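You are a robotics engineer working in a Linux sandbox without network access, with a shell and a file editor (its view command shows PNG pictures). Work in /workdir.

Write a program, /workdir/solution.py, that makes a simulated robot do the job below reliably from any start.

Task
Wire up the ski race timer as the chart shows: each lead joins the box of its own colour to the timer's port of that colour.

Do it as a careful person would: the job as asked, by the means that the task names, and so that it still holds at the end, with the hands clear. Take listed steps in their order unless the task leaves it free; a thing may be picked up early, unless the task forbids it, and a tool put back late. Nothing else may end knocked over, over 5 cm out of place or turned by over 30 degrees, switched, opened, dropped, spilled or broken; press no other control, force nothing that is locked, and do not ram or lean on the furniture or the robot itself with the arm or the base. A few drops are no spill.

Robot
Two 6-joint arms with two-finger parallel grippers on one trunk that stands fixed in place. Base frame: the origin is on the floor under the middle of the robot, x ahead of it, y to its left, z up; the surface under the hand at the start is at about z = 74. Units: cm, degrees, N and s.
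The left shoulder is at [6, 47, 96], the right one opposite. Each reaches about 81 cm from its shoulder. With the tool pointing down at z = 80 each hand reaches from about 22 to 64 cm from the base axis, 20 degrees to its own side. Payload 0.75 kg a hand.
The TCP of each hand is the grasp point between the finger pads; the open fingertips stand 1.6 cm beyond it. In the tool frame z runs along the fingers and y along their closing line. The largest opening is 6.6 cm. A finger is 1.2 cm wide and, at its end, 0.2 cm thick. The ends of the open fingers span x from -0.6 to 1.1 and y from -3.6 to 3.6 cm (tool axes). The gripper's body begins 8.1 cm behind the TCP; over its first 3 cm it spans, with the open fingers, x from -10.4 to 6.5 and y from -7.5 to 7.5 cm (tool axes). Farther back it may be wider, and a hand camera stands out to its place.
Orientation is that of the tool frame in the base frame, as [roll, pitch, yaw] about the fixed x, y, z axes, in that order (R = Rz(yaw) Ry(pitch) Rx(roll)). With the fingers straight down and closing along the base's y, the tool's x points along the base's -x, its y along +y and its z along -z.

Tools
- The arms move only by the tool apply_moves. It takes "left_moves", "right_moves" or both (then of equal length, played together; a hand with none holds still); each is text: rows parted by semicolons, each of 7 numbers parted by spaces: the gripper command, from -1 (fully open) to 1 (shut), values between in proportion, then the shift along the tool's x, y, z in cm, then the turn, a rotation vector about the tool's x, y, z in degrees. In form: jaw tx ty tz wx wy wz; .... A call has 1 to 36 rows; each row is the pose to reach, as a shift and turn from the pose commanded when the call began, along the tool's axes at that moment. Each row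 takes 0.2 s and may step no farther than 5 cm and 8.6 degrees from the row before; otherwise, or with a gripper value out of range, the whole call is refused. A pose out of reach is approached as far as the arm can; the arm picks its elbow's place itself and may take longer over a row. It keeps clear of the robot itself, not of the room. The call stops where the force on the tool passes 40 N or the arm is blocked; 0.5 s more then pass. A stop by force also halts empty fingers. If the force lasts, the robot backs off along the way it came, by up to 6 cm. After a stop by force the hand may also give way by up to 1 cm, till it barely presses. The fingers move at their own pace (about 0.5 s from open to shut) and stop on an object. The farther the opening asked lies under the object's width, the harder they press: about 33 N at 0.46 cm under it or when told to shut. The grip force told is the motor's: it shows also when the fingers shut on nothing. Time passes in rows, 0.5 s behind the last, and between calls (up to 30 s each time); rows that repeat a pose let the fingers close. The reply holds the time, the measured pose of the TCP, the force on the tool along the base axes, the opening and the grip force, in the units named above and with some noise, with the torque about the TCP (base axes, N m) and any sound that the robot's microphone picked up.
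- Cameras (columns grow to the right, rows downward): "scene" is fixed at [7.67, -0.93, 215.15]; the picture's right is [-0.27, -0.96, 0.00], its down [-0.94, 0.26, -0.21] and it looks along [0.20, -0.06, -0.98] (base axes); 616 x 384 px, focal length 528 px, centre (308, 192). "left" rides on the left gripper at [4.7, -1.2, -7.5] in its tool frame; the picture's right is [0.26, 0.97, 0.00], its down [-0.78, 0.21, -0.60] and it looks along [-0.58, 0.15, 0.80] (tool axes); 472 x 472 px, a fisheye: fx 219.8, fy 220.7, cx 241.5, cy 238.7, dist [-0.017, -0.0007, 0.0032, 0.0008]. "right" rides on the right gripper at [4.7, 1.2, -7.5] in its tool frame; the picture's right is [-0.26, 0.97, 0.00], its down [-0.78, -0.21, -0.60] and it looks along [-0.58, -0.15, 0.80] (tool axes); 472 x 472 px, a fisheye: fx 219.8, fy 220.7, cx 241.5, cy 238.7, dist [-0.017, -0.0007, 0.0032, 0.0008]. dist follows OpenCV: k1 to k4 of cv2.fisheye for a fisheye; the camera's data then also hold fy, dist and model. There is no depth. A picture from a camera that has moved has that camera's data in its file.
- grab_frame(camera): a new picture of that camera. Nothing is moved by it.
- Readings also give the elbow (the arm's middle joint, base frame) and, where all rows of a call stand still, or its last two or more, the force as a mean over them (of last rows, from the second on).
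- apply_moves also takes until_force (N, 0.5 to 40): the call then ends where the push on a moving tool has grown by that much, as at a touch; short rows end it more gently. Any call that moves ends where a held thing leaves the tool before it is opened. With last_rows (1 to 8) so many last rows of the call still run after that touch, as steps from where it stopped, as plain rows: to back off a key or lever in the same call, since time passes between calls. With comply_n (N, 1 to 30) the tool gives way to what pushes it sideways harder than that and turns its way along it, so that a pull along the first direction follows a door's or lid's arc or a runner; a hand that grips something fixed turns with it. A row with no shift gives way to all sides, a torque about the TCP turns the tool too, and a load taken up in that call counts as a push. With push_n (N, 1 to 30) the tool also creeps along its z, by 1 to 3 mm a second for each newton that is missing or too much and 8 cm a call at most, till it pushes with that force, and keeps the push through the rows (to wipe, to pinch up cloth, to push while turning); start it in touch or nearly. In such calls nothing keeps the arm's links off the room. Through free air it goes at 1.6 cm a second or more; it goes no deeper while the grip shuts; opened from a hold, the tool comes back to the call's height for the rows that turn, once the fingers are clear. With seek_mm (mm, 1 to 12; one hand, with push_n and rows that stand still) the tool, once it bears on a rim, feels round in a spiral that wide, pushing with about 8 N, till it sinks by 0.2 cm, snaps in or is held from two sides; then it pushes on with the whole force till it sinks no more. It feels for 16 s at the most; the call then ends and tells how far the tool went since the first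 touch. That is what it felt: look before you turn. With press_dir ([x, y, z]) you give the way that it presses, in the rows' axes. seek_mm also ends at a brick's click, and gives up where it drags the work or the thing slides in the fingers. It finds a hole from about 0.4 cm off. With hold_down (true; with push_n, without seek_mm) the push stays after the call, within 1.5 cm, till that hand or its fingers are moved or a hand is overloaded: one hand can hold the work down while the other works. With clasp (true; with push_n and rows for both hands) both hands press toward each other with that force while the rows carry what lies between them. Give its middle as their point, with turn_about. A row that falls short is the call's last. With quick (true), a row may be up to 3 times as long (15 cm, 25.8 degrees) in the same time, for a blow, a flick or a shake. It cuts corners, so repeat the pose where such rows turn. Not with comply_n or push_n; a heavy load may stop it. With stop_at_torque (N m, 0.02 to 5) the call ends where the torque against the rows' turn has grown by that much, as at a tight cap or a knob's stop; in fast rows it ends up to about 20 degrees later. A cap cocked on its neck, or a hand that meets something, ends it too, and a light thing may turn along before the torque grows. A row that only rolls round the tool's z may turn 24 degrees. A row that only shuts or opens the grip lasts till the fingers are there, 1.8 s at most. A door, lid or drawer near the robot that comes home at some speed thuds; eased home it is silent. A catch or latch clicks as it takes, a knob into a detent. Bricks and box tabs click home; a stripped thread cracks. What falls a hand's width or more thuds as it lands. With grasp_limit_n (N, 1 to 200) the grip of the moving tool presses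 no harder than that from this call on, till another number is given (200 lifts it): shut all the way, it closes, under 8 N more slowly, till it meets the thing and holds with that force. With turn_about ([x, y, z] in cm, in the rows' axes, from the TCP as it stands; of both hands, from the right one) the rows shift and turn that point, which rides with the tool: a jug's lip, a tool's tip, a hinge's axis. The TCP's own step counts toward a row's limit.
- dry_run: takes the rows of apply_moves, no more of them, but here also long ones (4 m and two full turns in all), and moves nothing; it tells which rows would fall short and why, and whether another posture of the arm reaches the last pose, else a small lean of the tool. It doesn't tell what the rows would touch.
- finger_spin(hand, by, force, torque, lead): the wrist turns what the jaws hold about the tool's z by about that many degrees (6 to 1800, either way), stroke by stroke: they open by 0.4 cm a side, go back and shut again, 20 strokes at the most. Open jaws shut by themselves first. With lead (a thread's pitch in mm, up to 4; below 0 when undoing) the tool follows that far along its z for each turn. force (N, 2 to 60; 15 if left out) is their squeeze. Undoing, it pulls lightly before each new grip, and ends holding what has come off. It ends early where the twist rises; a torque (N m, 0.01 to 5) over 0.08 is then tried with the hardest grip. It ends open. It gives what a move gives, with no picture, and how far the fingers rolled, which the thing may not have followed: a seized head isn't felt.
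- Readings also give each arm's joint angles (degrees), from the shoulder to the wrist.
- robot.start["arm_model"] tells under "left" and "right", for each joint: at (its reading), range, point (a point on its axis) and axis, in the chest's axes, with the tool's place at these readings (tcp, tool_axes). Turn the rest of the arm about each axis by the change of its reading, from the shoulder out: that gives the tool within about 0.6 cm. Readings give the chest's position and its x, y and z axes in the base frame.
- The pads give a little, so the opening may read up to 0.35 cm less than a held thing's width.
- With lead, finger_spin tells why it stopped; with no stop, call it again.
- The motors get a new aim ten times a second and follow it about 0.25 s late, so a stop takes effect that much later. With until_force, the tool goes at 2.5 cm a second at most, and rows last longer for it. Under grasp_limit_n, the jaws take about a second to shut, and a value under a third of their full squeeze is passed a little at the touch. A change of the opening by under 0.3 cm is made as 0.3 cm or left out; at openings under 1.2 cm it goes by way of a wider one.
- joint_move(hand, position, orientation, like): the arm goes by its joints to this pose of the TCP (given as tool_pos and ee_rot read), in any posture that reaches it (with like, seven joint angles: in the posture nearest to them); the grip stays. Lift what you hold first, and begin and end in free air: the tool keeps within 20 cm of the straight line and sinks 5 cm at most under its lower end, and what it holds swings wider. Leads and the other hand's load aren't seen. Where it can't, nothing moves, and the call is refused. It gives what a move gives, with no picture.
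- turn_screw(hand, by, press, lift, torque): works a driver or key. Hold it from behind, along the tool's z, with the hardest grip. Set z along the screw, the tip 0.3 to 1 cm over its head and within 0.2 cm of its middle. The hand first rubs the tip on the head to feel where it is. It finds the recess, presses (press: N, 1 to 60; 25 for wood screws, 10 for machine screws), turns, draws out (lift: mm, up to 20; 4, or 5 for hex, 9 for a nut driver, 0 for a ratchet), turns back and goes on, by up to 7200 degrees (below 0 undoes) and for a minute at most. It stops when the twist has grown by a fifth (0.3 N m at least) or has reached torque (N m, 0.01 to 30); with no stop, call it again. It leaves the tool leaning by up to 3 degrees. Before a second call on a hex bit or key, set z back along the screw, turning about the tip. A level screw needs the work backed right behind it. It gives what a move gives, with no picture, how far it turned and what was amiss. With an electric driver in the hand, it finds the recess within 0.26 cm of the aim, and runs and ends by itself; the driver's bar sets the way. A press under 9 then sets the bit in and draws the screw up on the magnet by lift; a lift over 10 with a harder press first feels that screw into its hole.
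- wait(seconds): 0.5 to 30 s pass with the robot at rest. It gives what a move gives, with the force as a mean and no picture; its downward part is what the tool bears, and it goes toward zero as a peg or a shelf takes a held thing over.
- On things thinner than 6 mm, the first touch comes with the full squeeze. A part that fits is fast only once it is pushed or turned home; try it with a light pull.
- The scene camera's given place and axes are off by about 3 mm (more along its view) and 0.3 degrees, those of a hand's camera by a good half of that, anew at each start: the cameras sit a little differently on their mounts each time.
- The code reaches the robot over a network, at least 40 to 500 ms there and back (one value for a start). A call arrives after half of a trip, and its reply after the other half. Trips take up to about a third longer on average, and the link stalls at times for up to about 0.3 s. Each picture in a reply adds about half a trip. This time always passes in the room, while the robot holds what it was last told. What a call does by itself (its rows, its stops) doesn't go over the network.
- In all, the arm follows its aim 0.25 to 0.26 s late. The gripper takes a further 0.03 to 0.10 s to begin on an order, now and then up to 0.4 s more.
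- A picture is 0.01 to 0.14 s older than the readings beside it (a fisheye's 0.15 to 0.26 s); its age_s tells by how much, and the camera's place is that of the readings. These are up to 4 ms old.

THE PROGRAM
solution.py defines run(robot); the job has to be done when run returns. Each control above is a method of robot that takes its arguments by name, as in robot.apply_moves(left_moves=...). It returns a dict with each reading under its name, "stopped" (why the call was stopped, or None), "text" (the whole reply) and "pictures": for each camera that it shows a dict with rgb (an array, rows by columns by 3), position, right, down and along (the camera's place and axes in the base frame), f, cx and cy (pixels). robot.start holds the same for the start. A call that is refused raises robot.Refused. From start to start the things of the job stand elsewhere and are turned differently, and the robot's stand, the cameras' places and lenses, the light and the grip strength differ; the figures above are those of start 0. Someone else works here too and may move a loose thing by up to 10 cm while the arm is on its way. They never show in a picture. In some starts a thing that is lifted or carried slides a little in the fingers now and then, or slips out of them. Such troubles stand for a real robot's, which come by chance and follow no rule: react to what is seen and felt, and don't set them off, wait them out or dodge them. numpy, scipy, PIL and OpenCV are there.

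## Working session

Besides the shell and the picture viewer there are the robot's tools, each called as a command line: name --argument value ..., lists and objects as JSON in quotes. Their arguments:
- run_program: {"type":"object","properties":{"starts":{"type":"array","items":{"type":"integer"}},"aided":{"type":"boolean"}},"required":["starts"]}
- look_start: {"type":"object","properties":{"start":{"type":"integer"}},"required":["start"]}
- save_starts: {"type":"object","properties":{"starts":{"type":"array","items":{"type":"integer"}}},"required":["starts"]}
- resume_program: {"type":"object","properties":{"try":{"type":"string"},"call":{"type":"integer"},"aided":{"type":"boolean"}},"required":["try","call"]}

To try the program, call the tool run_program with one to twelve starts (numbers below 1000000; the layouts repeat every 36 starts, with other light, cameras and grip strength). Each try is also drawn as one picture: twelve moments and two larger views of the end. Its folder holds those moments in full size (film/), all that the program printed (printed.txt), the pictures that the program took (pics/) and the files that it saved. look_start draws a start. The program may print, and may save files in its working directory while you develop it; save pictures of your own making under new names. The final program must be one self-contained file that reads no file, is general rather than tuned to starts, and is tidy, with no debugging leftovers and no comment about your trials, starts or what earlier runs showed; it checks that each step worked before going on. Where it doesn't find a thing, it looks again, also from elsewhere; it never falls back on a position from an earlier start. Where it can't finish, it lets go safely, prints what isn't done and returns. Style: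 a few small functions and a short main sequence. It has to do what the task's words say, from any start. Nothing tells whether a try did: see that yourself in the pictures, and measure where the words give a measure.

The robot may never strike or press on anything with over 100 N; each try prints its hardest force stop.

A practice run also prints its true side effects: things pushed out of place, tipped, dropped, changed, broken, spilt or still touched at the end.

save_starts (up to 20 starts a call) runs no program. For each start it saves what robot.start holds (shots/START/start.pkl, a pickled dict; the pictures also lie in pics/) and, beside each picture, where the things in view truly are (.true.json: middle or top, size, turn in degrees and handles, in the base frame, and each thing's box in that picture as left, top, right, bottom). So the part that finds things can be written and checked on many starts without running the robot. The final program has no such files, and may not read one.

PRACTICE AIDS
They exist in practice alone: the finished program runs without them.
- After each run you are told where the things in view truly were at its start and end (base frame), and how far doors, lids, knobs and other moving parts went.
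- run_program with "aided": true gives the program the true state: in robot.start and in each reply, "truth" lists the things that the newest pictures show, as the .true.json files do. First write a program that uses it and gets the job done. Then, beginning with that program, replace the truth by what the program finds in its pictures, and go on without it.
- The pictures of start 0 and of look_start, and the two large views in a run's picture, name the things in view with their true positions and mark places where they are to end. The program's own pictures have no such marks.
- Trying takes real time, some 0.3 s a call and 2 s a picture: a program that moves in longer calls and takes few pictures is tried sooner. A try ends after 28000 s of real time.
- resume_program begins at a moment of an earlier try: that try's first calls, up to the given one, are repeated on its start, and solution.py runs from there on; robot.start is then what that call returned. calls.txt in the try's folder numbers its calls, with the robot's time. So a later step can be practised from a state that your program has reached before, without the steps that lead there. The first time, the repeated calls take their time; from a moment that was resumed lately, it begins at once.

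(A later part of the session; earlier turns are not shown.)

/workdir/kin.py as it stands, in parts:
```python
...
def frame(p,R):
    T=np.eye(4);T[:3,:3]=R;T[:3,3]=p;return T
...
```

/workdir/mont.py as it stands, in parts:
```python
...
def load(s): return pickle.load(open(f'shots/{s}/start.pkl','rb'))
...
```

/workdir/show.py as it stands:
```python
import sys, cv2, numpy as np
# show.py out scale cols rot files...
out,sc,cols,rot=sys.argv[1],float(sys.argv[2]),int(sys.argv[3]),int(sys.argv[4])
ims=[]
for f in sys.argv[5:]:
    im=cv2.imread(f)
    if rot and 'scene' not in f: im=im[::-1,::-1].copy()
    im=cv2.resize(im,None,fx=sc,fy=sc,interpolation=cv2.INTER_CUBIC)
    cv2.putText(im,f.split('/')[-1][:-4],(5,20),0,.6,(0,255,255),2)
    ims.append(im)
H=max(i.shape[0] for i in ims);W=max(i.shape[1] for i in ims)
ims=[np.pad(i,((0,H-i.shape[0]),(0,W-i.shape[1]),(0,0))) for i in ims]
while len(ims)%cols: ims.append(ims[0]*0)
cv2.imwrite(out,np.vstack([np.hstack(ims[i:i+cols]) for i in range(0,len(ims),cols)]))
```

View /workdir/v/a.png

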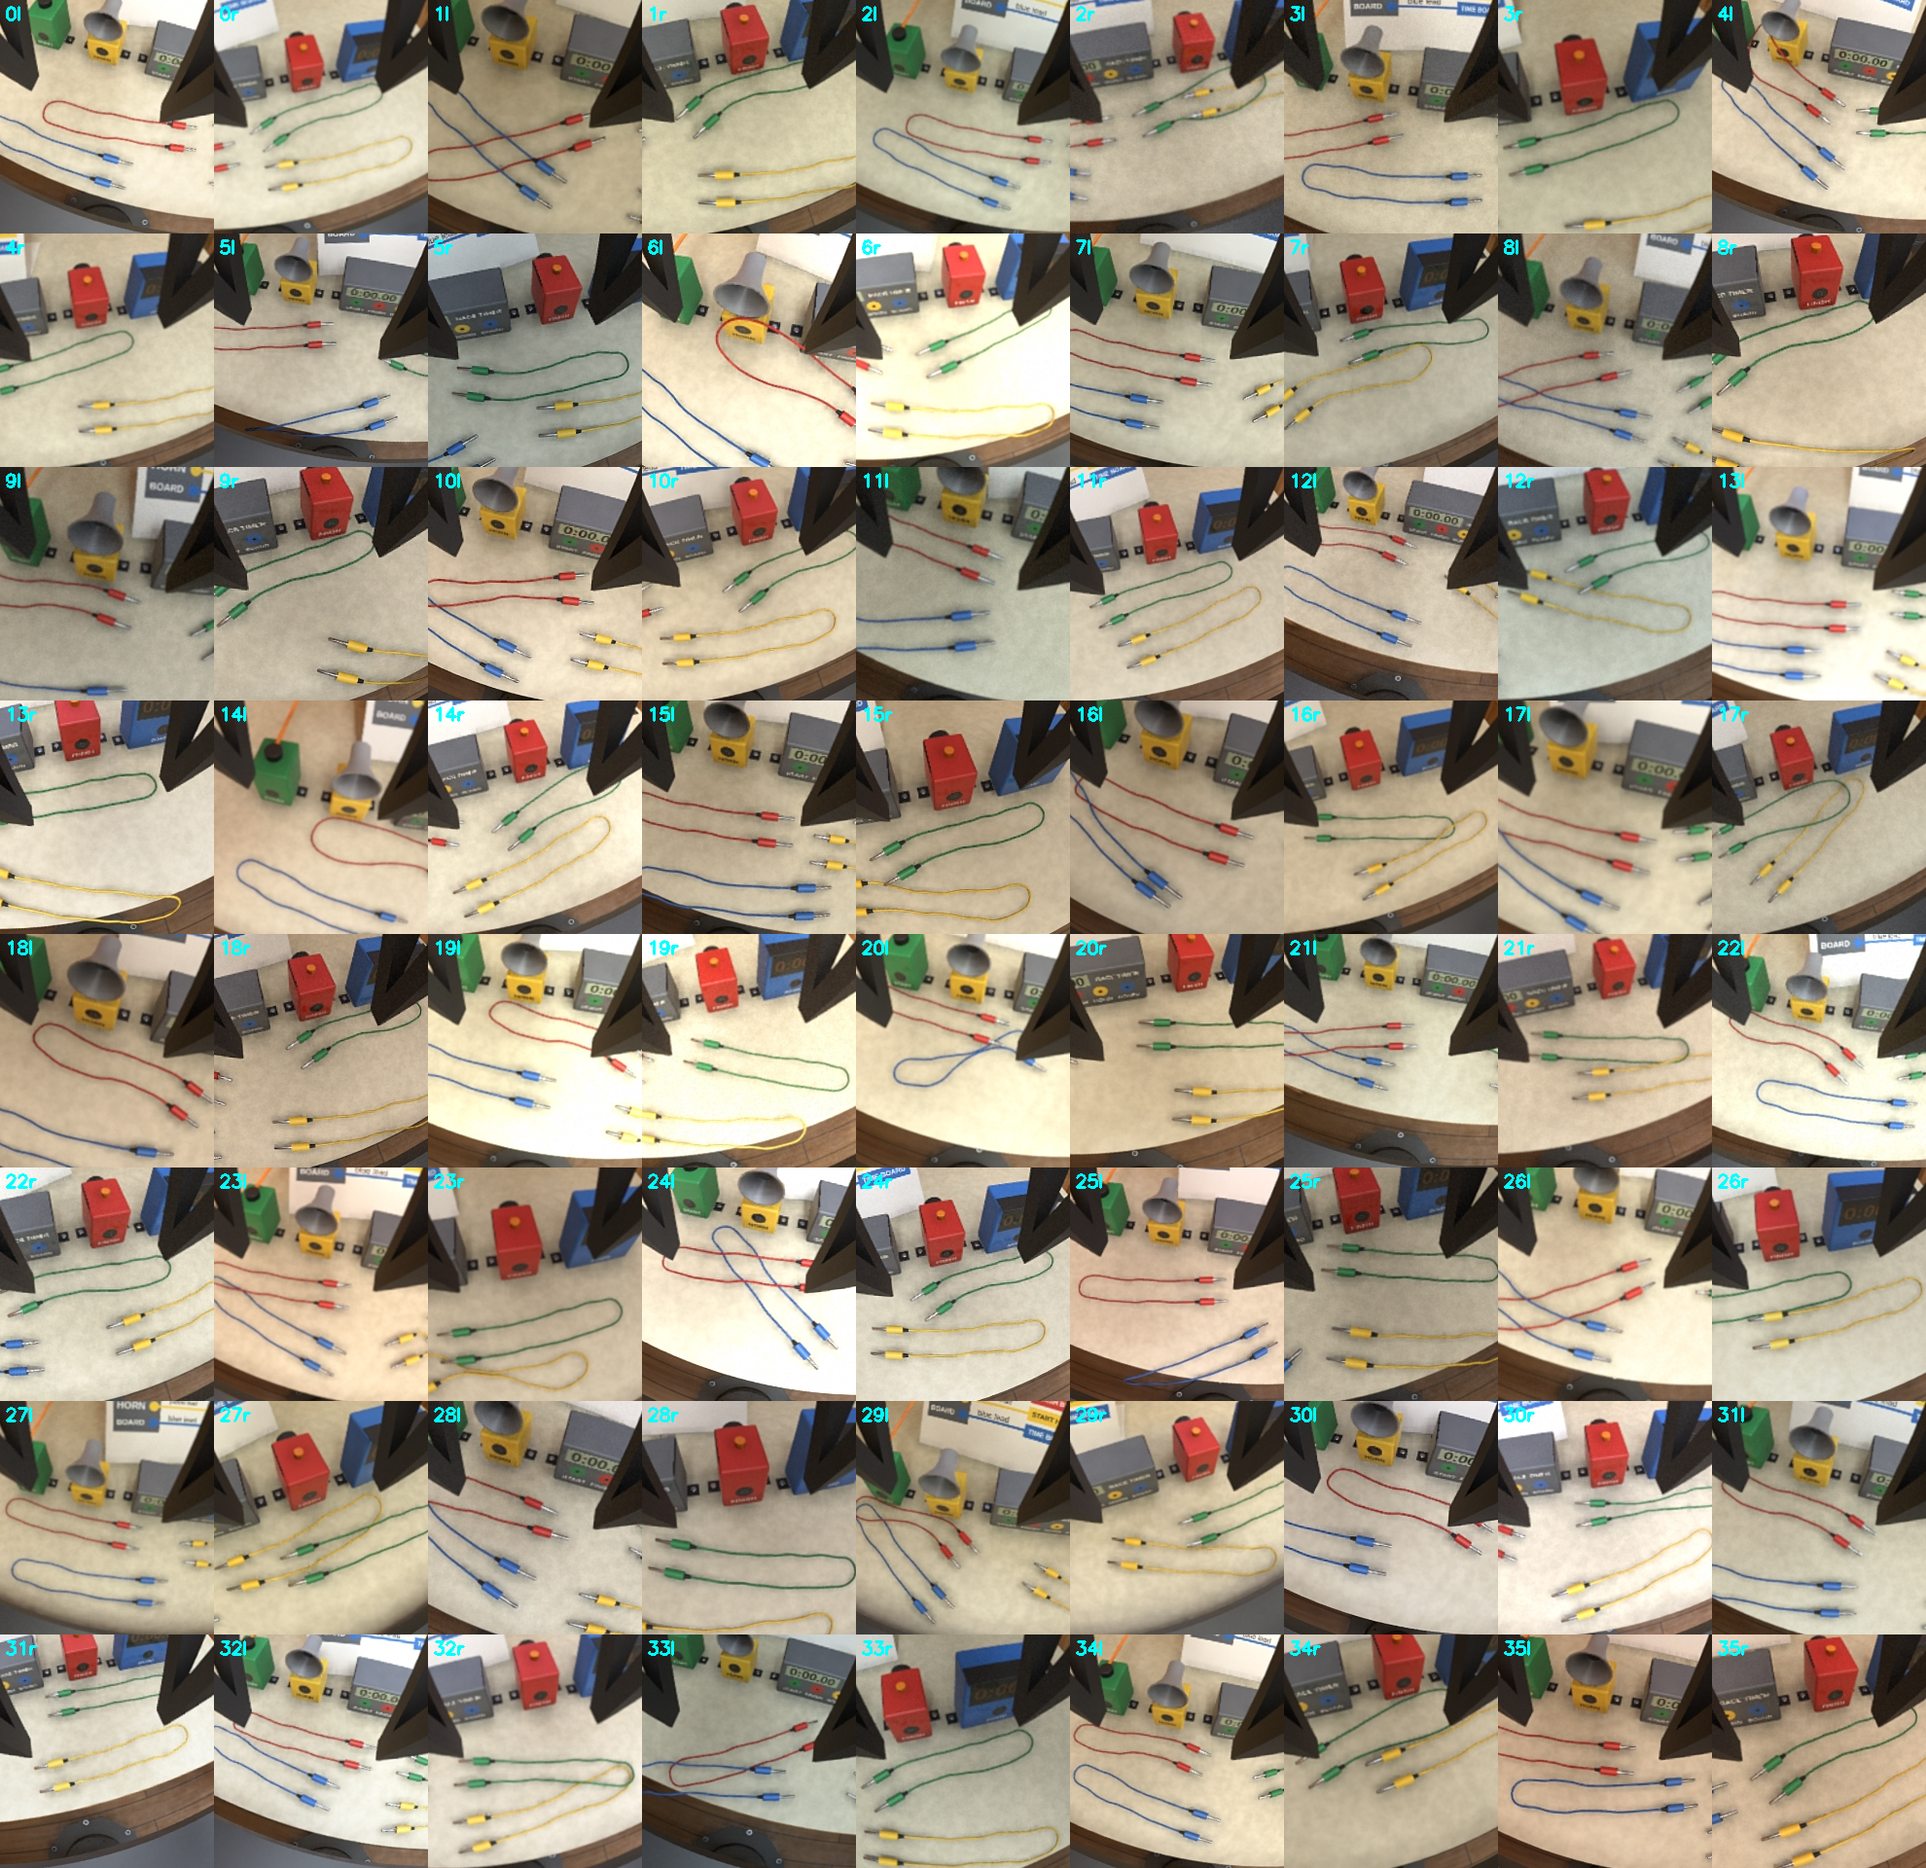

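```bash
cd /workdir; mkdir -p src; cat > src/10_base.py <<'E'
"""Wire up the ski race timer: each lead joins the box of its colour to the timer's port of that colour.

Lengths are in cm, angles in degrees, poses are 4 x 4 matrices in the base frame. A plug's pose has its
origin in the middle of the coloured body and its x axis along the pin; a socket's x axis points into it.
"""
import itertools

import cv2
import numpy as np
from scipy.ndimage import map_coordinates
from scipy.optimize import minimize
from scipy.spatial.transform import Rotation

TABLE = 74.0
COLOURS = ("green", "red", "yellow", "blue")
JOINTS = [0, 1, 3, 4, 5, 6]                      # the joints that move, among the seven that are read
OPEN = 6.6                                       # the widest opening of the fingers


class Trouble(Exception):
    """A step did not work."""


# ---------------------------------------------------------------- geometry

def pose(position=(0, 0, 0), yaw=0.0, pitch=0.0, roll=0.0):
    """A pose whose x axis is turned left by yaw and up by pitch, and rolled about itself."""
    matrix = np.eye(4)
    matrix[:3, :3] = Rotation.from_euler("ZYX", [yaw, -pitch, roll], degrees=True).as_matrix()
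    matrix[:3, 3] = position
    return matrix


def twist(shift, turn):
    matrix = np.eye(4)
    matrix[:3, :3] = cv2.Rodrigues(np.radians(np.asarray(turn, float)))[0]
    matrix[:3, 3] = shift
    return matrix


def turn_of(matrix):
    return Rotation.from_matrix(matrix[:3, :3]).as_rotvec(degrees=True)


def yaw_of(matrix):
    return np.degrees(np.arctan2(matrix[1, 0], matrix[0, 0]))


def apply(matrix, points):
    return np.asarray(points) @ matrix[:3, :3].T + matrix[:3, 3]


def tool_pose(position, yaw=0.0, lean=0.0, roll=0.0):
    """The tool with its camera facing yaw and its fingers leaning that way out of the vertical."""
    return pose(position, yaw, roll=roll) @ pose(pitch=lean) @ np.diag([-1.0, 1, -1, 1])


def between(start, end, step, turn_step=7.0):
    """Poses on the straight way from start to end, without the start."""
    shift, turn = end[:3, 3] - start[:3, 3], turn_of(inv(start) @ end)
    count = int(max(np.linalg.norm(shift) / step, np.linalg.norm(turn) / turn_step)) + 1
    return [pose(shift * k / count) @ start @ twist((0, 0, 0), turn * k / count) for k in range(1, count + 1)]


inv = np.linalg.inv

E
cat > src/20_view.py <<'E'

# ---------------------------------------------------------------- pictures

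class View:
    """A hand camera's picture, with the posture it was taken in."""

    def __init__(self, arm, picture):
        self.arm, self.data, self.rgb, self.angles = arm, picture, picture["rgb"], arm.angles()
        self.read = np.eye(4)
        self.read[:3, :3] = Rotation.from_matrix(np.c_[picture["right"], picture["down"], picture["along"]]).as_matrix()
        self.read[:3, 3] = picture["position"]
        self.centre = np.array([picture["cx"], picture["cy"]])
        self.focal = np.array([picture["f"], picture["fy"]])
        self.pose = self.corrected(arm.error)

    def corrected(self, error):
        """The camera's pose, given the errors of the joints' readings and of the camera's mount."""
        change = self.arm.forward(self.angles + error[:6])[0] @ inv(self.arm.forward(self.angles)[0])
        return change @ self.read @ twist(error[6:9], error[9:])

    def bend(self, angle):
        return np.polyval([*self.data["dist"][::-1], 1], angle ** 2)

    def pixels(self, points):
        local = apply(inv(self.pose), points)
        radius = np.hypot(local[..., 0], local[..., 1]) + 1e-9
        angle = np.arctan2(radius, local[..., 2])
        return self.centre + self.focal * local[..., :2] * (angle * self.bend(angle) / radius)[..., None]

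    def rays(self, pixels):
        """Directions in the camera's own axes."""
        flat = (pixels - self.centre) / self.focal
        angle = radius = np.linalg.norm(flat, axis=-1) + 1e-9
        for _ in range(6):
            angle = radius / self.bend(angle)
        return np.concatenate([flat * (np.sin(angle) / radius)[..., None], np.cos(angle)[..., None]], -1)

    def sample(self, image, points):
        """What an image of this view holds at a grid of points in the room."""
        return cv2.remap(image, self.pixels(points).astype(np.float32), None, cv2.INTER_LINEAR)

E
cat > src/30_arm.py <<'E'

# ---------------------------------------------------------------- the arms

class Arm:
    """One arm. It is given true poses and works out the commands that take it there."""

    def __init__(self, robot, hand):
        model, chest = robot.start["arm_model"][hand], np.array(robot.start["chest position"])
        self.robot, self.hand, self.reply = robot, hand, robot.start
        self.side = 1 if hand == "left" else -1
        self.zero, self.limits = np.array(model["at"])[JOINTS], np.array(model["range"])[JOINTS]
        self.points, self.axes = np.array(model["point"])[JOINTS] + chest, np.array(model["axis"])[JOINTS]
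        self.axes /= np.linalg.norm(self.axes, axis=1, keepdims=True)
        self.rest = twist(model["tcp"] + chest, turn_of(np.array(model["tool_axes"]).T))
        self.error = np.zeros(12)                # of the six joints' readings, then of the camera's mount
        self.command = None                      # the pose last commanded, None where it is not known
        self.opening = OPEN

    def forward(self, angles):
        """The tool's pose at these joint angles, and its Jacobian."""
        matrix, axes, points = np.eye(4), [], []
        for axis, point, angle in zip(self.axes, self.points, angles - self.zero):
            axes.append(matrix[:3, :3] @ axis)
            points.append(apply(matrix, point))
            turn = twist((0, 0, 0), axis * angle)
            turn[:3, 3] = point - apply(turn, point)
            matrix = matrix @ turn
        matrix = matrix @ self.rest
        return matrix, np.r_[np.cross(axes, matrix[:3, 3] - points).T, np.transpose(axes)]

    def inverse(self, target, angles):
        """The joint angles for a pose, searched from the given ones; None if it is out of reach."""
        for _ in range(40):
            matrix, jacobian = self.forward(angles)
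            miss = np.r_[target[:3, 3] - matrix[:3, 3], np.radians(turn_of(target @ matrix.T))]
            step = np.degrees(np.linalg.solve(jacobian, miss))
            angles = angles + step / max(1, abs(step).max() / 25)
            if abs(step).max() < 0.02:
                return angles
        return None

    def angles(self):
        read = twist(self.reply[self.hand + "_tool_pos"], Rotation.from_euler(
            "xyz", self.reply[self.hand + "_ee_rot"], degrees=True).as_rotvec(degrees=True))
        coarse = np.array(self.reply[self.hand + "_joint angles"])[JOINTS]
        fine = self.inverse(read, coarse)
        return coarse if fine is None or abs(fine - coarse).max() > 2 else fine

    def pose(self):
        return self.forward(self.angles() + self.error[:6])[0]

    def look(self):
        return View(self, self.robot.grab_frame(camera=self.hand)["pictures"][self.hand])

    def play(self, commands, **options):
        """Send commanded poses as rows, and tell whether they all ran."""
        for first in range(0, len(commands), 36):
            steps = [inv(self.command) @ command for command in commands[first:first + 36]]
            rows = [(1 - 2 * self.opening / OPEN, *step[:3, 3], *turn_of(step)) for step in steps]
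            text = ";".join(" ".join(f"{value:.4f}" for value in row) for row in rows)
            self.reply = self.robot.apply_moves(**{self.hand + "_moves": text}, **options)
            self.command = self.command @ steps[-1]
            if self.reply["stopped"]:
                return False
        return True

    def to_command(self, target, bias=0.0):
        angles = self.inverse(target, self.angles() + self.error[:6])
        if angles is None:
            raise Trouble("a pose is out of reach")
        return self.forward(angles - self.error[:6] + bias)[0]

    def jump(self, target):
        self.command = self.to_command(target)
        turn = Rotation.from_matrix(self.command[:3, :3]).as_euler("xyz", degrees=True)
        self.reply = self.robot.joint_move(hand=self.hand, position=self.command[:3, 3].tolist(), orientation=turn.tolist())

    def move(self, *targets, step=3.5, bias=0.0, **options):
        commands = [self.command]
        for target in targets:
            commands += between(commands[-1], self.to_command(target, bias), step)
        return self.play(commands[1:] + commands[-1:], **options)

    def lag(self):
        """By how much the joints trail their command."""
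        angles = self.angles()
        return self.inverse(self.command, angles) - angles

    def grip(self, opening):
        self.opening = opening
        self.play([self.command] * 3)
        return self.reply[self.hand + "_width"]

E
cat > src/40_cal.py <<'E'

# ---------------------------------------------------------------- calibration

def matches(views):
    """Rays to the same details of the room in pairs of views: indices i, j and rays a, b."""
    sift, found, pairs = cv2.SIFT_create(1200, contrastThreshold=0.012), [], []
    for view in views:
        points, codes = sift.detectAndCompute(cv2.cvtColor(view.rgb, cv2.COLOR_RGB2GRAY), view.arm.unhidden)
        found.append((view.rays(np.array([p.pt for p in points]) - 0.25), np.sqrt(codes / codes.sum(1, keepdims=True))))
    for i, j in itertools.combinations(range(len(views)), 2):
        likeness = found[i][1] @ found[j][1].T
        best, (second, first) = likeness.argmax(1), np.partition(likeness, -2, 1)[:, -2:].T
        sure = np.nonzero((likeness.argmax(0)[best] == np.arange(len(best))) & (1 - first < 0.55 * (1 - second)))[0]
        if len(sure) >= 15:
            pairs += [(i, j, found[i][0][k], found[j][0][best[k]]) for k in sure[:150]]
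    return [np.array(column) for column in zip(*pairs)]


def calibrate(arms, views):
    """Find the errors of joint readings and camera mounts that make matching rays meet."""
    i, j, a, b = matches(views)

    def misses(errors):
        cameras = np.array([view.corrected(errors.reshape(2, 12)[arms.index(view.arm)]) for view in views])
        ray_a, ray_b = np.einsum("nij,nj->ni", cameras[i, :3, :3], a), np.einsum("nij,nj->ni", cameras[j, :3, :3], b)
        base = cameras[i, :3, 3] - cameras[j, :3, 3]
        normal_a, normal_b = np.cross(base, ray_a), np.cross(base, ray_b)
        return views[0].focal[0] * (normal_a * ray_b).sum(1) / np.sqrt((normal_a ** 2 + normal_b ** 2).sum(1) + 1e-6)

    errors, spread = np.zeros(24), np.tile([1.2, 0.6, 0.6, 2, 2, 2] + [0.2] * 6, 2)
    for tolerance in (15, 15, 10, 6, 4, 2, 1, 1, 0.6, 0.6, 0.6, 0.6):
        miss = misses(errors)
        weight = 1 / np.hypot(1, miss / tolerance) / max(tolerance, 1)
        slope = np.array([(misses(errors + 1e-4 * unit) - miss) / 1e-4 * weight for unit in np.eye(24)])
        errors -= np.linalg.solve(slope @ slope.T + np.diag(spread ** -2.0), slope @ (miss * weight) + errors / spread ** 2)
    for arm, error in zip(arms, errors.reshape(2, 12)):
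        arm.error = error
    for view in views:
        view.pose = view.corrected(view.arm.error)
    return np.mean(abs(miss) < 1)


SURVEY = (  # x, y, z, yaw, lean and roll of the left hand; the right one mirrors them
    (36, 20, 99, 0, 0, 0), (36, 18, 94, -80, 25, 0), (37, 14, 92, -45, 35, 12), (38, 8, 92, -10, 30, -12),
    (34, 4, 88, 0, 30, 0), (33, 14, 88, 15, 25, 15), (35, 24, 88, -20, 30, -10), (33, 33, 90, 10, 10, 0),
    (36, 38, 94, -35, 25, 10), (34, 30, 100, -15, 15, 0))


def survey(arm):
    views = []
    for x, y, z, yaw, lean, roll in SURVEY:
        target = tool_pose((x, arm.side * y, z), arm.side * yaw, lean, arm.side * roll)
        arm.move(target)
        views.append(arm.look())
    brightness = np.percentile([cv2.GaussianBlur(view.rgb, (0, 0), 1.5).max(2) for view in views], 80, axis=0)
    arm.unhidden = cv2.erode((brightness > 0.5 * np.percentile(brightness, 85)).astype(np.uint8), np.ones((9, 9)))
    return views

E
cat > src/99_dev.py <<'E'

# ======== development wrapper
import pickle as _pk, time as _time, os as _os, traceback as _tb
np.set_printoptions(precision=2, suppress=True, linewidth=200)
_LOGF = None
def dbg(*a):
    if _LOGF: print(*a, file=_LOGF, flush=True)
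class _Spy:
    def __init__(s, robot, replay=None):
        s.r = robot; s.Refused = robot.Refused; s.log = []; s.replay = replay
        s.start = replay[0] if replay else robot.start
    def __getattr__(s, name):
        def call(**kw):
            n = len(s.log)
            if s.replay and n < len(s.replay[1]):
                nm, k0, r = s.replay[1][n]
                if nm != name: dbg('REPLAY MISMATCH', n, nm, name)
            else:
                try: r = getattr(s.r, name)(**kw)
                except s.Refused as e:
                    dbg('REFUSED', name, e); s.log.append((name, kw, e)); raise
            s.log.append((name, kw, r))
            if isinstance(r, Exception): raise r
            if r.get('stopped'): dbg('  call', n + 1, name, 'stopped:', r['stopped'])
            return r
        return call
def ncall(robot): return len(robot.log)
_run = run
def run(robot):
    global _LOGF
    _LOGF = open('dbg.txt', 'w')
    replay = None
    if _REPLAY:
        st, lg = _pk.load(open(_REPLAY[0] + '/log.pkl', 'rb')); replay = (st, lg[:_REPLAY[1]])
    spy = _Spy(robot, replay); t = _time.time()
    try: _run(spy)
    except Exception:
        dbg(_tb.format_exc()); raise
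    finally:
        dbg('real time', round(_time.time() - t), 'calls', len(spy.log))
        _pk.dump((spy.start, [(a, b, str(c) if isinstance(c, Exception) else c) for a, b, c in spy.log]), open('log.pkl', 'wb'))
E
cat > build.sh <<'E'
#!/bin/bash
# build.sh main-file [replay-run call]
cd /workdir
{ cat src/[1-8]*.py "$1"; if [ -n "$2" ]; then echo "_REPLAY=('/workdir/runs/$2',$3)"; else echo "_REPLAY=None"; fi; cat src/99_dev.py; } > solution.py
python3 -c "import solution"
E
chmod +x build.sh
cat > exp1.py <<'E'
def run(robot):
    arms=[Arm(robot,'left'),Arm(robot,'right')]
    park=lambda a: tool_pose((30,a.side*35,102),0,5)
    for a in arms: a.jump(park(a))
    views=[]
    for a in arms:
        views+=survey(a); a.move(park(a))
    dbg('cal',calibrate(arms,views),arms[0].error,arms[1].error, 'call',ncall(robot))
    dbg(_os.path.exists('/workdir/runs'),_os.getcwd())
    a=arms[0]
    for lean in (0,30):
        T=lambda z: tool_pose((41,35,z),-20,lean)
        a.move(T(80)); a.grip(3)
        a.move(T(78)); b=a.lag()
        for z in np.arange(77,74.4,-.3):
            a.move(T(z),bias=b); dbg(lean,round(z,2),a.pose()[:3,3],a.reply['left_contact_force'],a.lag())
        a.move(T(84))
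    dbg('call',ncall(robot))
    plug=pose((41.0,1.6+0.65,74.75),-88)
    G=lambda dz: plug@pose((0.0,0,dz))@tool_pose((0,0,0),0,30)
    a.move(tool_pose((38,20,86),-50,30),G(7)); a.look()
    a.move(G(4)); b=a.lag(); a.look()
    a.move(G(2),bias=b); b=a.lag(); a.look()
    a.move(G(0.9),bias=b); dbg('at',(inv(plug)@a.pose())[:3,3]); a.look()
    dbg('width',a.grip(0)); dbg('at',(inv(plug)@a.pose())[:3,3]); a.look()
    a.move(G(6)); a.look()
    a.move(tool_pose((40,8,81),0,30),step=2); a.look()
    dbg('call',ncall(robot), a.reply['text'])
E
./build.sh exp1.py
```

```text
(no output)
```

run_program --starts '[2]' --aided true

```text
start 2: the program ran to its end; ended at 116 s after 84 calls; force stops 1, the hardest at 46 N; side effects: timer red lead b is still touched; picture: runs/007_start2/film.png
truly, at the start (base frame, cm): green lead middle [42.6, -25.6, 74.4]; green jack plug middle [37.0, -10.2, 74.7], turned 16.0 degrees; green jack plug middle [41.6, -8.8, 74.7], turned 17.0 degrees; red lead middle [38.2, 18.3, 74.3]; red jack plug middle [36.2, 1.4, 74.7], turned -178.0 degrees; red jack plug middle [41.0, 1.6, 74.7], turned 2.0 degrees; yellow lead middle [40.9, -36.5, 74.3]; yellow jack plug middle [38.2, -19.7, 74.7], turned -179.0 degrees; yellow jack plug middle [43.0, -19.6, 74.7], turned -179.0 degrees; blue lead middle [31.2, 24.3, 74.3]; blue jack plug middle [25.9, 8.2, 74.7], turned -11.0 degrees; blue jack plug middle [30.6, 7.3, 74.7], turned -11.0 degrees
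truly, at the end (base frame, cm): green lead middle [42.6, -25.6, 74.4]; green jack plug middle [37.0, -10.2, 74.7], turned 16.0 degrees; green jack plug middle [41.6, -8.8, 74.7], turned 17.0 degrees; red lead middle [35.4, 19.0, 77.0]; red jack plug middle [36.0, 1.4, 74.7], turned -178.0 degrees; red jack plug middle [39.8, 8.5, 81.9], turned -62.0 degrees; yellow lead middle [40.9, -36.5, 74.3]; yellow jack plug middle [38.2, -19.7, 74.7], turned -179.0 degrees; yellow jack plug middle [43.0, -19.6, 74.7], turned -179.0 degrees; blue lead middle [31.2, 24.3, 74.3]; blue jack plug middle [30.6, 7.3, 74.7], turned -11.0 degrees; wiring chart middle [73.1, 6.7, 87.3], turned -92.0 degrees
```

```bash
cd /workdir; R=runs/007_start2; cut -c1-220 $R/dbg.txt | grep -v -E '^(right|chest)'; python3 show.py v/a.png 1.3 3 1 $(ls $R/pics/*left.png | tail -6)
```

```text
cal 0.6017030848329049 [-0.83 -0.3  -0.09  0.93  1.42  0.59  0.05  0.16 -0.13 -0.03  0.05  0.02] [ 1.4  -0.14 -0.26 -2.63 -1.13 -2.02  0.12 -0.11  0.17 -0.04  0.03 -0.01] call 44
True /workdir/runs/007_start2
0 77.0 [40.98 34.97 77.05] [-6.0, 2.8, 1.9] [ 0.    0.13 -1.35  1.62  0.88 -2.28]
0 76.7 [40.95 34.82 76.75] [-5.9, 2.2, 1.4] [-0.21  0.14 -1.38  1.75  1.01 -2.4 ]
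0 76.4 [41.02 34.75 76.47] [-6.9, 2.9, 2.6] [-0.26  0.03 -1.04  1.32  0.67 -2.05]
0 76.1 [40.99 34.7  76.29] [-9.9, 4.1, 9.1] [-0.29  0.33 -1.28  1.36  0.88 -1.88]
0 75.8 [41.02 34.69 76.27] [-11.4, 5.5, 13.6] [-0.27  0.82 -1.35  1.06  0.68 -1.35]
0 75.5 [41.1  34.69 76.23] [-14.5, 5.3, 21.5] [-0.2   1.19 -1.22  0.62  0.26 -0.76]
0 75.2 [41.14 34.68 76.2 ] [-19.6, 6.1, 28.0] [-0.16  1.66 -1.3   0.42  0.1  -0.29]
0 74.9 [41.17 34.67 76.14] [-21.9, 8.5, 32.2] [-0.2   1.99 -1.19  0.2  -0.42 -0.13]
0 74.6 [41.16 34.67 76.19] [-4.9, 2.9, 11.1] [-0.22  2.65 -1.43  0.13 -0.61  0.15]
30 77.0 [40.77 35.1  76.85] [-0.5, -1.5, 3.4] [-0.25  2.84 -0.56 -1.65 -1.51  2.27]
30 76.7 [40.69 35.13 76.57] [0.2, -0.5, 3.2] [-0.26  2.96 -0.77 -1.44 -1.39  2.02]
30 76.4 [40.66 35.19 76.21] [-0.7, 0.9, 7.0] [-0.15  2.9  -0.89 -1.53 -1.18  2.19]
30 76.1 [40.68 35.21 76.19] [-4.8, 0.8, 13.1] [-0.18  3.4  -0.87 -1.67 -1.73  2.27]
30 75.8 [40.71 35.24 76.17] [-11.0, 1.2, 25.2] [-0.18  3.9  -0.9  -2.13 -2.13  2.82]
  call 66 apply_moves stopped: stopped in row 2 (left hand): the force on the tool passed its limit at 46 N (the readings are from after the stop); the commanded pose is now the measured one
30 75.5 [40.69 35.22 76.18] [-6.2, -0.3, 11.6] [-0.11  4.55 -1.18 -2.93 -2.1   4.04]
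30 75.2 [40.68 35.2  76.19] [-6.9, 1.7, 12.7] [-0.18  5.16 -1.33 -3.05 -2.42  4.25]
30 74.9 [40.7  35.22 76.19] [-10.5, 2.4, 16.0] [-0.2   5.71 -1.41 -3.18 -2.81  4.44]
30 74.6 [40.74 35.24 76.16] [-14.8, 3.6, 26.5] [-0.22  6.21 -1.49 -3.52 -3.11  4.88]
call 70
at [0.04 0.23 1.49]
width 1.34
at [0.14 0.15 1.4 ]
call 84 time_s: 115.2
left_tool_pos: [39.45, 7.44, 82.89]
left_ee_rot: [149.7, 0.1, 148.2]
left_contact_force: [-5.9, 10.6, 0.5]
left_torque: [-0.2, -0.06, -0.09]
left_width: 1.34
left_grip_force: 32.9
left_joint angles: [59.7, 52.0, 0.0, 56.7, -26.5, 86.9, 33.0]
left_elbow: [19.81, 23.42, 109.81]
left joints allow a turn about the tool's z of: [200.0, -140.0]
stops so far: 1, the hardest at 46 N
real time 99 calls 84
```

View /workdir/v/a.png

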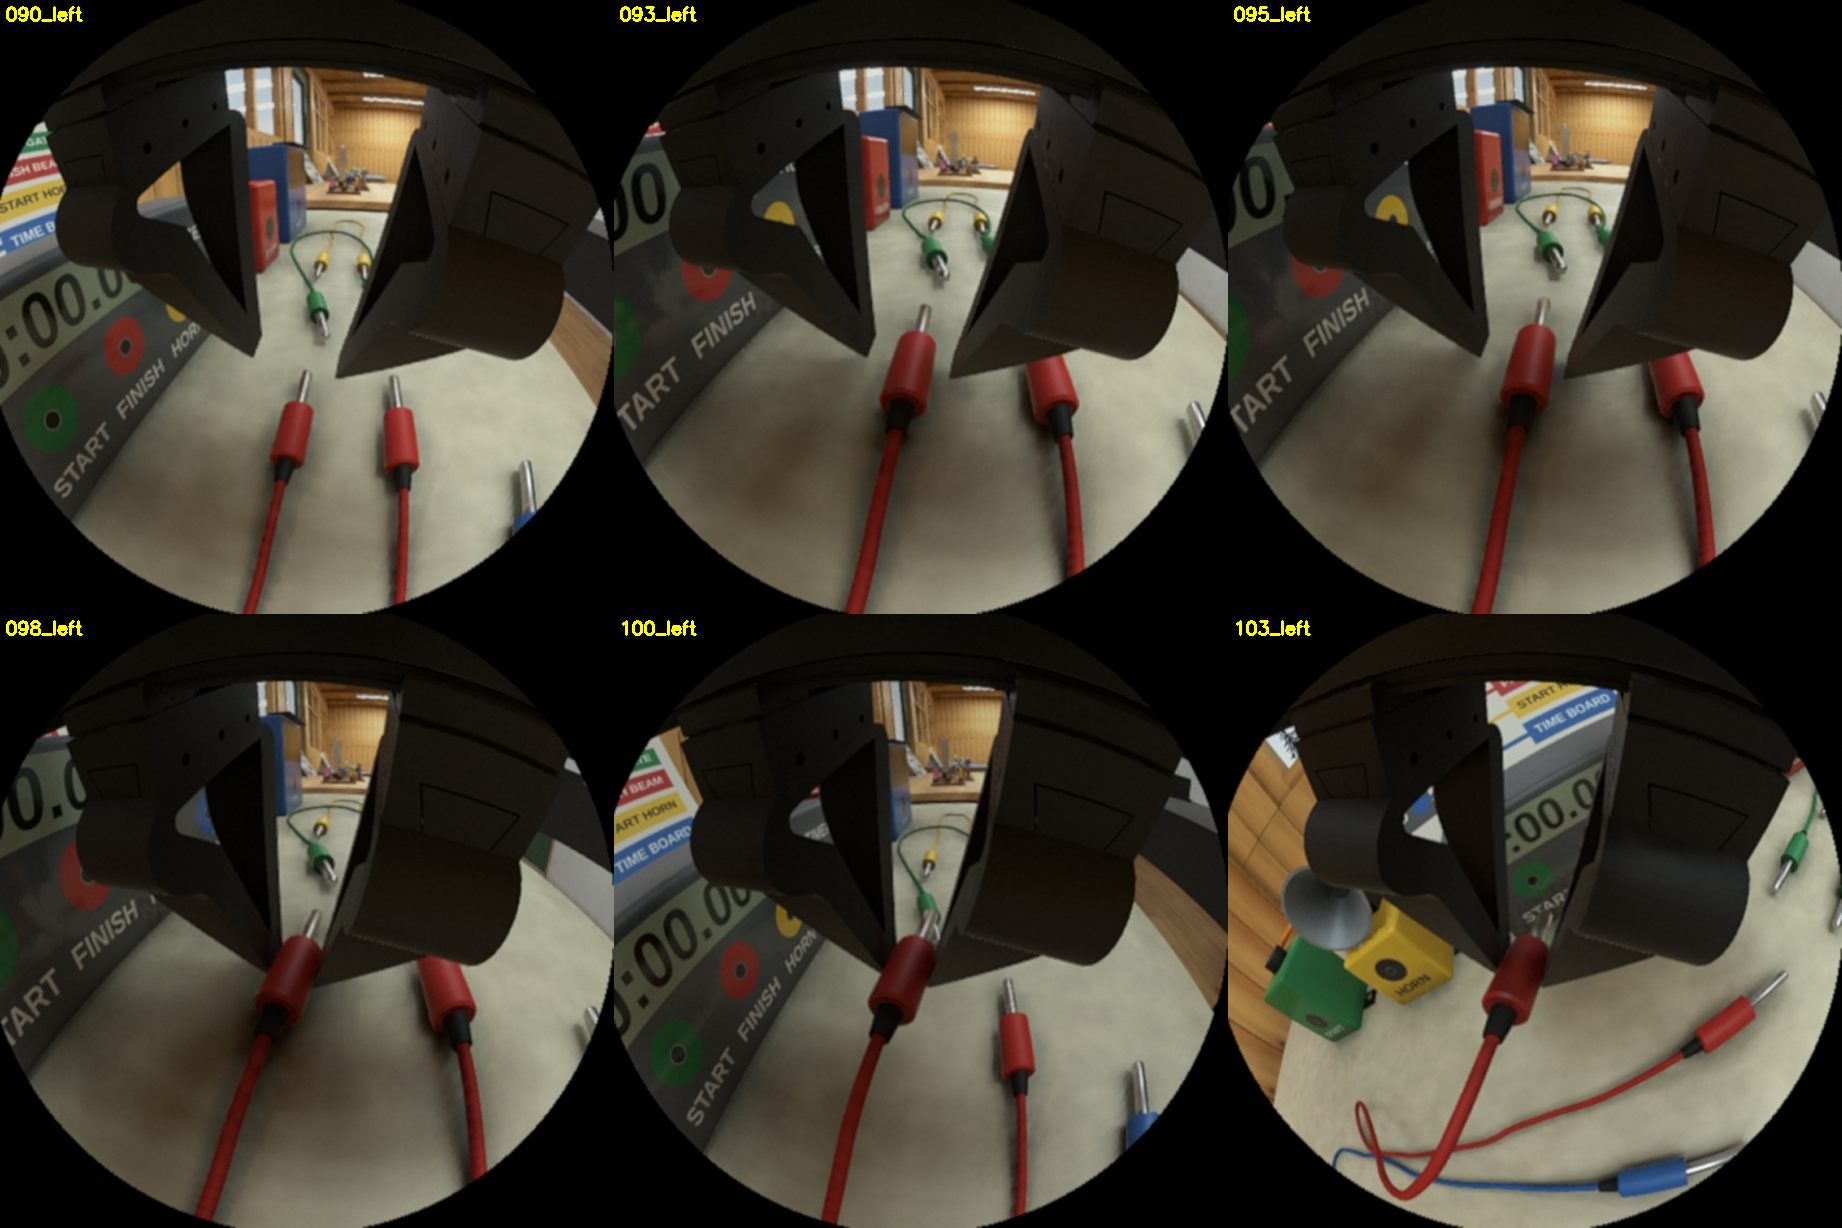

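```bash
cd /workdir; python3 - <<'E'
import pickle,numpy as np
st,lg=pickle.load(open('runs/007_start2/log.pkl','rb'))
for n,(a,k,r) in enumerate(lg):
    if n>=78 and a=='apply_moves':
        print(n+1,k['left_moves'].split(';')[-1],len(k['left_moves'].split(';')),r['left_tool_pos'],r['left_ee_rot'],r['left_joint angles'],r['time_s'])
print(lg[-2][2]['text'][:300]); print(lg[-1][2]['truth'])
E
```

```text
79 1.0000 0.0000 0.0000 0.0000 -0.0000 -0.0000 -0.0000 3 [40.89, 1.6, 75.92] [169.6, 21.7, 81.8] [49.4, 46.4, 0.0, 80.9, 17.2, 31.5, -59.9] 109.4
81 1.0000 -2.4874 0.6303 -6.7426 -2.6162 0.6749 1.8754 4 [40.23, 2.04, 80.8] [167.6, 19.4, 80.3] [50.6, 39.6, 0.0, 83.0, 10.3, 35.7, -54.2] 111.5
83 1.0000 5.0035 -1.2181 -2.4180 -27.0020 42.8347 -56.4178 12 [39.45, 7.44, 82.89] [149.7, 0.1, 148.2] [59.7, 52.0, 0.0, 56.7, -26.5, 86.9, 33.0] 115.2
time_s: 115.2
left_tool_pos: [39.45, 7.44, 82.89]
left_ee_rot: [149.7, 0.1, 148.2]
left_contact_force: [-5.9, 10.6, 0.5]
left_torque: [-0.2, -0.06, -0.09]
left_width: 1.34
left_grip_force: 32.9
left_joint angles: [59.7, 52.0, 0.0, 56.7, -26.5, 86.9, 33.0]
left_elbow: [19.81, 23.42, 109.81]
right_too
[{'name': 'green lead', 'centre': [42.6, -25.6, 74.4], 'corners': [[37.9, -13.4, 74.7], [41.9, -36.4, 74.7], [47.8, -34.8, 74.2], [42.5, -12.0, 74.7]], 'top_z': 74.7}, {'name': 'green jack plug', 'centre': [37.0, -10.2, 74.7], 'size': [1.5, 1.5, 7.0], 'yaw': 16.0, 'tilt': 90, 'foot_top_z': [73.9, 75.6]}, {'name': 'green jack plug', 'centre': [41.6, -8.8, 74.7], 'size': [1.5, 1.5, 7.0], 'yaw': 17.0, 'tilt': 90, 'foot_top_z': [74.0, 75.5]}, {'name': 'red lead', 'centre': [35.4, 19.0, 77.0], 'corners': [[35.9, 4.7, 74.7], [35.9, 4.7, 74.7], [38.9, 29.7, 75.4], [36.1, 30.0, 74.3]], 'top_z': 83.5}, {'name': 'red jack plug', 'centre': [36.0,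 1.4, 74.7], 'size': [1.5, 1.5, 7.0], 'yaw': -178.0, 'tilt': 90, 'foot_top_z': [73.8, 75.6]}, {'name': 'red jack plug', 'centre': [39.8, 8.5, 81.9], 'size': [1.5, 1.5, 7.0], 'yaw': -62.0, 'tilt': 69, 'foot_top_z': [79.8, 84.0]}, {'name': 'yellow lead', 'centre': [40.9, -36.5, 74.3], 'corners': [[38.3, -23.0, 74.7], [39.6, -48.4, 74.2], [42.9, -48.7, 74.2], [43.0, -22.9, 74.7]], 'top_z': 74.7}, {'name': 'yellow jack plug', 'centre': [38.2, -19.7, 74.7], 'size': [1.5, 1.5, 7.0], 'yaw': -179.0, 'tilt': 90, 'foot_top_z': [73.9, 75.6]}, {'name': 'yellow jack plug', 'centre': [43.0, -19.6, 74.7], 'size': [1.5, 1.5, 7.0], 'yaw': -179.0, 'tilt': 90, 'foot_top_z': [74.0, 75.5]}, {'name': 'blue lead', 'centre': [31.2, 24.3, 74.3], 'corners': [[26.5, 11.4, 74.7], [31.2, 10.5, 74.7], [34.8, 35.8, 74.2], [31.3, 36.3, 74.2]], 'top_z': 74.7}, {'name': 'blue jack plug', 'centre': [30.6, 7.3, 74.7], 'size': [1.5, 1.5, 7.0], 'yaw': -11.0, 'tilt': 90, 'foot_top_z': [74.0, 75.5]}, {'name': 'wiring chart', 'centre': [73.1, 6.7, 87.3], 'size': [42.0, 19.3, 26.5], 'yaw': -92.0, 'tilt': 0, 'foot_top_z': [74.0, 100.5]}]
```

```bash
cd /workdir; python3 - <<'E'
import pickle,numpy as np
from solution import *
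st,lg=pickle.load(open('runs/007_start2/log.pkl','rb'))
cmd=None
for n,(a,k,r) in enumerate(lg):
    if a=='joint_move' and k['hand']=='left': cmd=twist(k['position'],Rotation.from_euler('xyz',k['orientation'],degrees=True).as_rotvec(degrees=True))
    if a=='apply_moves' and 'left_moves' in k:
        v=np.array(k['left_moves'].split(';')[-1].split(),float); cmd=cmd@twist(v[1:4],v[4:])
        T=twist(r['left_tool_pos'],Rotation.from_euler('xyz',r['left_ee_rot'],degrees=True).as_rotvec(degrees=True))
        if n<22 or n in(45,46,56,57,58,59) or n>65: print(n+1,cmd[:3,3],T[:3,3]-cmd[:3,3],turn_of(T@inv(cmd)),Rotation.from_matrix(cmd[:3,:3]).as_euler('xyz',degrees=True),r['left_joint angles'][3:],r['text'][:60].replace('\n','|') if not r['text'].startswith('time') else '')
E
```

```text
3 [36. 20. 99.] [-0.22  0.25 -0.39] [0.39 0.61 0.22] [-177.61   -4.59  179.84] [90.3, 5.0, 81.6, 38.8] 
5 [36. 18. 94.] [-0.02  0.06 -0.11] [ 0.55  0.1  -0.15] [-170.47   25.96  103.56] [107.9, 29.8, 55.9, -61.5] 
7 [37. 14. 92.] [-0.24  0.41 -0.6 ] [0.66 0.58 0.12] [-172.71   14.88  130.78] [101.4, 11.2, 51.8, -13.3] 
9 [38.  8. 92.] [-0.06  0.34 -0.69] [0.58 0.84 0.09] [174.35   7.09 159.44] [74.2, -8.6, 73.4, 35.8] 
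11 [34.  4. 88.] [-0.16  0.42 -0.82] [ 0.81  0.52 -0.08] [167.     6.97 169.06] [65.1, -13.5, 81.2, 54.6] 
13 [33. 14. 88.] [-0.29  0.35 -1.77] [ 2.24  1.44 -0.55] [ 164.69    4.78 -173.27] [87.3, -11.5, 77.1, 66.5] 
15 [35. 24. 88.] [-0.21  0.13 -1.26] [1.41 1.48 0.17] [175.52  17.48 150.48] [124.3, -14.2, 36.8, 24.6] 
17 [33. 33. 90.] [-0.32  0.27 -1.17] [ 1.25  1.89 -0.45] [ 167.74    8.04 -177.49] [124.8, -16.9, 58.8, 48.9] 
19 [36. 38. 94.] [-0.09 -0.06 -0.69] [ 0.5   1.67 -0.04] [168.5   29.23 142.7 ] [140.4, -3.1, 29.3, -14.3] 
21 [ 34.  30. 100.] [-0.09  0.39 -0.47] [ 0.    0.73 -0.07] [155.77  27.36 155.92] [124.3, -38.1, 62.3, 48.4] 
46 [41.05 34.2  79.85] [-0.4   0.42 -0.43] [0.35 0.68 0.18] [165.69  15.96 159.45] [127.2, -38.2, 27.1, 43.1] 
47 [41.02 34.19 77.83] [-0.51  0.34 -0.35] [ 0.38  0.55 -0.08] [166.16  14.75 159.22] [127.0, -40.0, 25.0, 44.8] 
57 [41.22 34.37 83.85] [-0.77  0.54 -0.05] [ 0.68  1.44 -0.5 ] [166.24   7.69 156.41] [120.5, -21.0, 42.9, 18.7] 
58 [41.11 34.32 79.91] [ 0.08 -0.02  1.46] [ 0.06 -0.99 -0.48] [169.4   15.07 141.37] [128.7, -18.9, 20.8, 2.3] 
59 [41.11 34.32 79.91] [ 0.04 -0.01  1.43] [ 0.06 -0.99 -0.48] [169.4   15.07 141.37] [128.8, -18.9, 20.8, 2.3] 
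60 [41.08 34.3  77.91] [ 0.09 -0.2   1.63] [-0.2  -0.86 -0.65] [170.2   15.21 141.56] [128.9, -18.6, 17.5, 2.2] 
67 [40.72 34.51 73.47] [ 0.03 -0.01  2.64] [ 0.12 -1.53 -1.09] [172.76  14.76 143.27] [129.8, -18.9, 11.2, 2.8] 
68 [40.71 34.51 73.17] [0.06 0.01 2.94] [ 0.34 -1.69 -1.18] [172.94  14.76 143.34] [129.8, -19.2, 11.2, 2.9] 
69 [40.68 34.5  72.87] [0.12 0.03 3.21] [ 0.48 -2.05 -1.17] [172.99  14.67 143.22] [129.9, -20.5, 11.0, 4.1] 
70 [41.18 34.4  83.92] [-0.69  0.22  1.13] [ 0.67  0.07 -0.56] [170.1   14.86 142.49] [127.5, -12.9, 29.7, -3.4] 
71 [40.77  1.76 81.52] [-0.61  0.47  2.36] [ 0.36 -1.69 -0.69] [169.53  26.55  84.3 ] [87.5, 19.0, 32.6, -59.1] 
73 [40.75  1.77 78.52] [-0.49  0.5   2.07] [ 0.91 -1.1  -0.69] [169.69  25.53  83.85] [86.5, 19.4, 31.2, -60.4] 
75 [41.12  1.42 74.34] [-0.41  0.42  2.05] [ 0.94 -1.45 -0.95] [171.35  23.91  83.93] [82.6, 19.4, 30.7, -61.4] 
77 [41.11  1.37 73.35] [-0.14  0.33  2.67] [ 0.3  -1.79 -0.8 ] [171.28  22.43  83.3 ] [81.4, 17.5, 31.1, -60.3] 
79 [41.11  1.37 73.35] [-0.22  0.23  2.57] [ 0.52 -1.64 -0.87] [171.28  22.43  83.3 ] [80.9, 17.2, 31.5, -59.9] 
81 [40.75  1.7  80.54] [-0.52  0.34  0.26] [ 1.94 -0.66 -1.02] [167.97  21.42  81.45] [83.0, 10.3, 35.7, -54.2] 
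83 [39.88  7.32 80.68] [-0.43  0.12  2.21] [ 0.11 -1.69 -1.22] [150.67  -1.29 149.41] [56.7, -26.5, 86.9, 33.0] 
```

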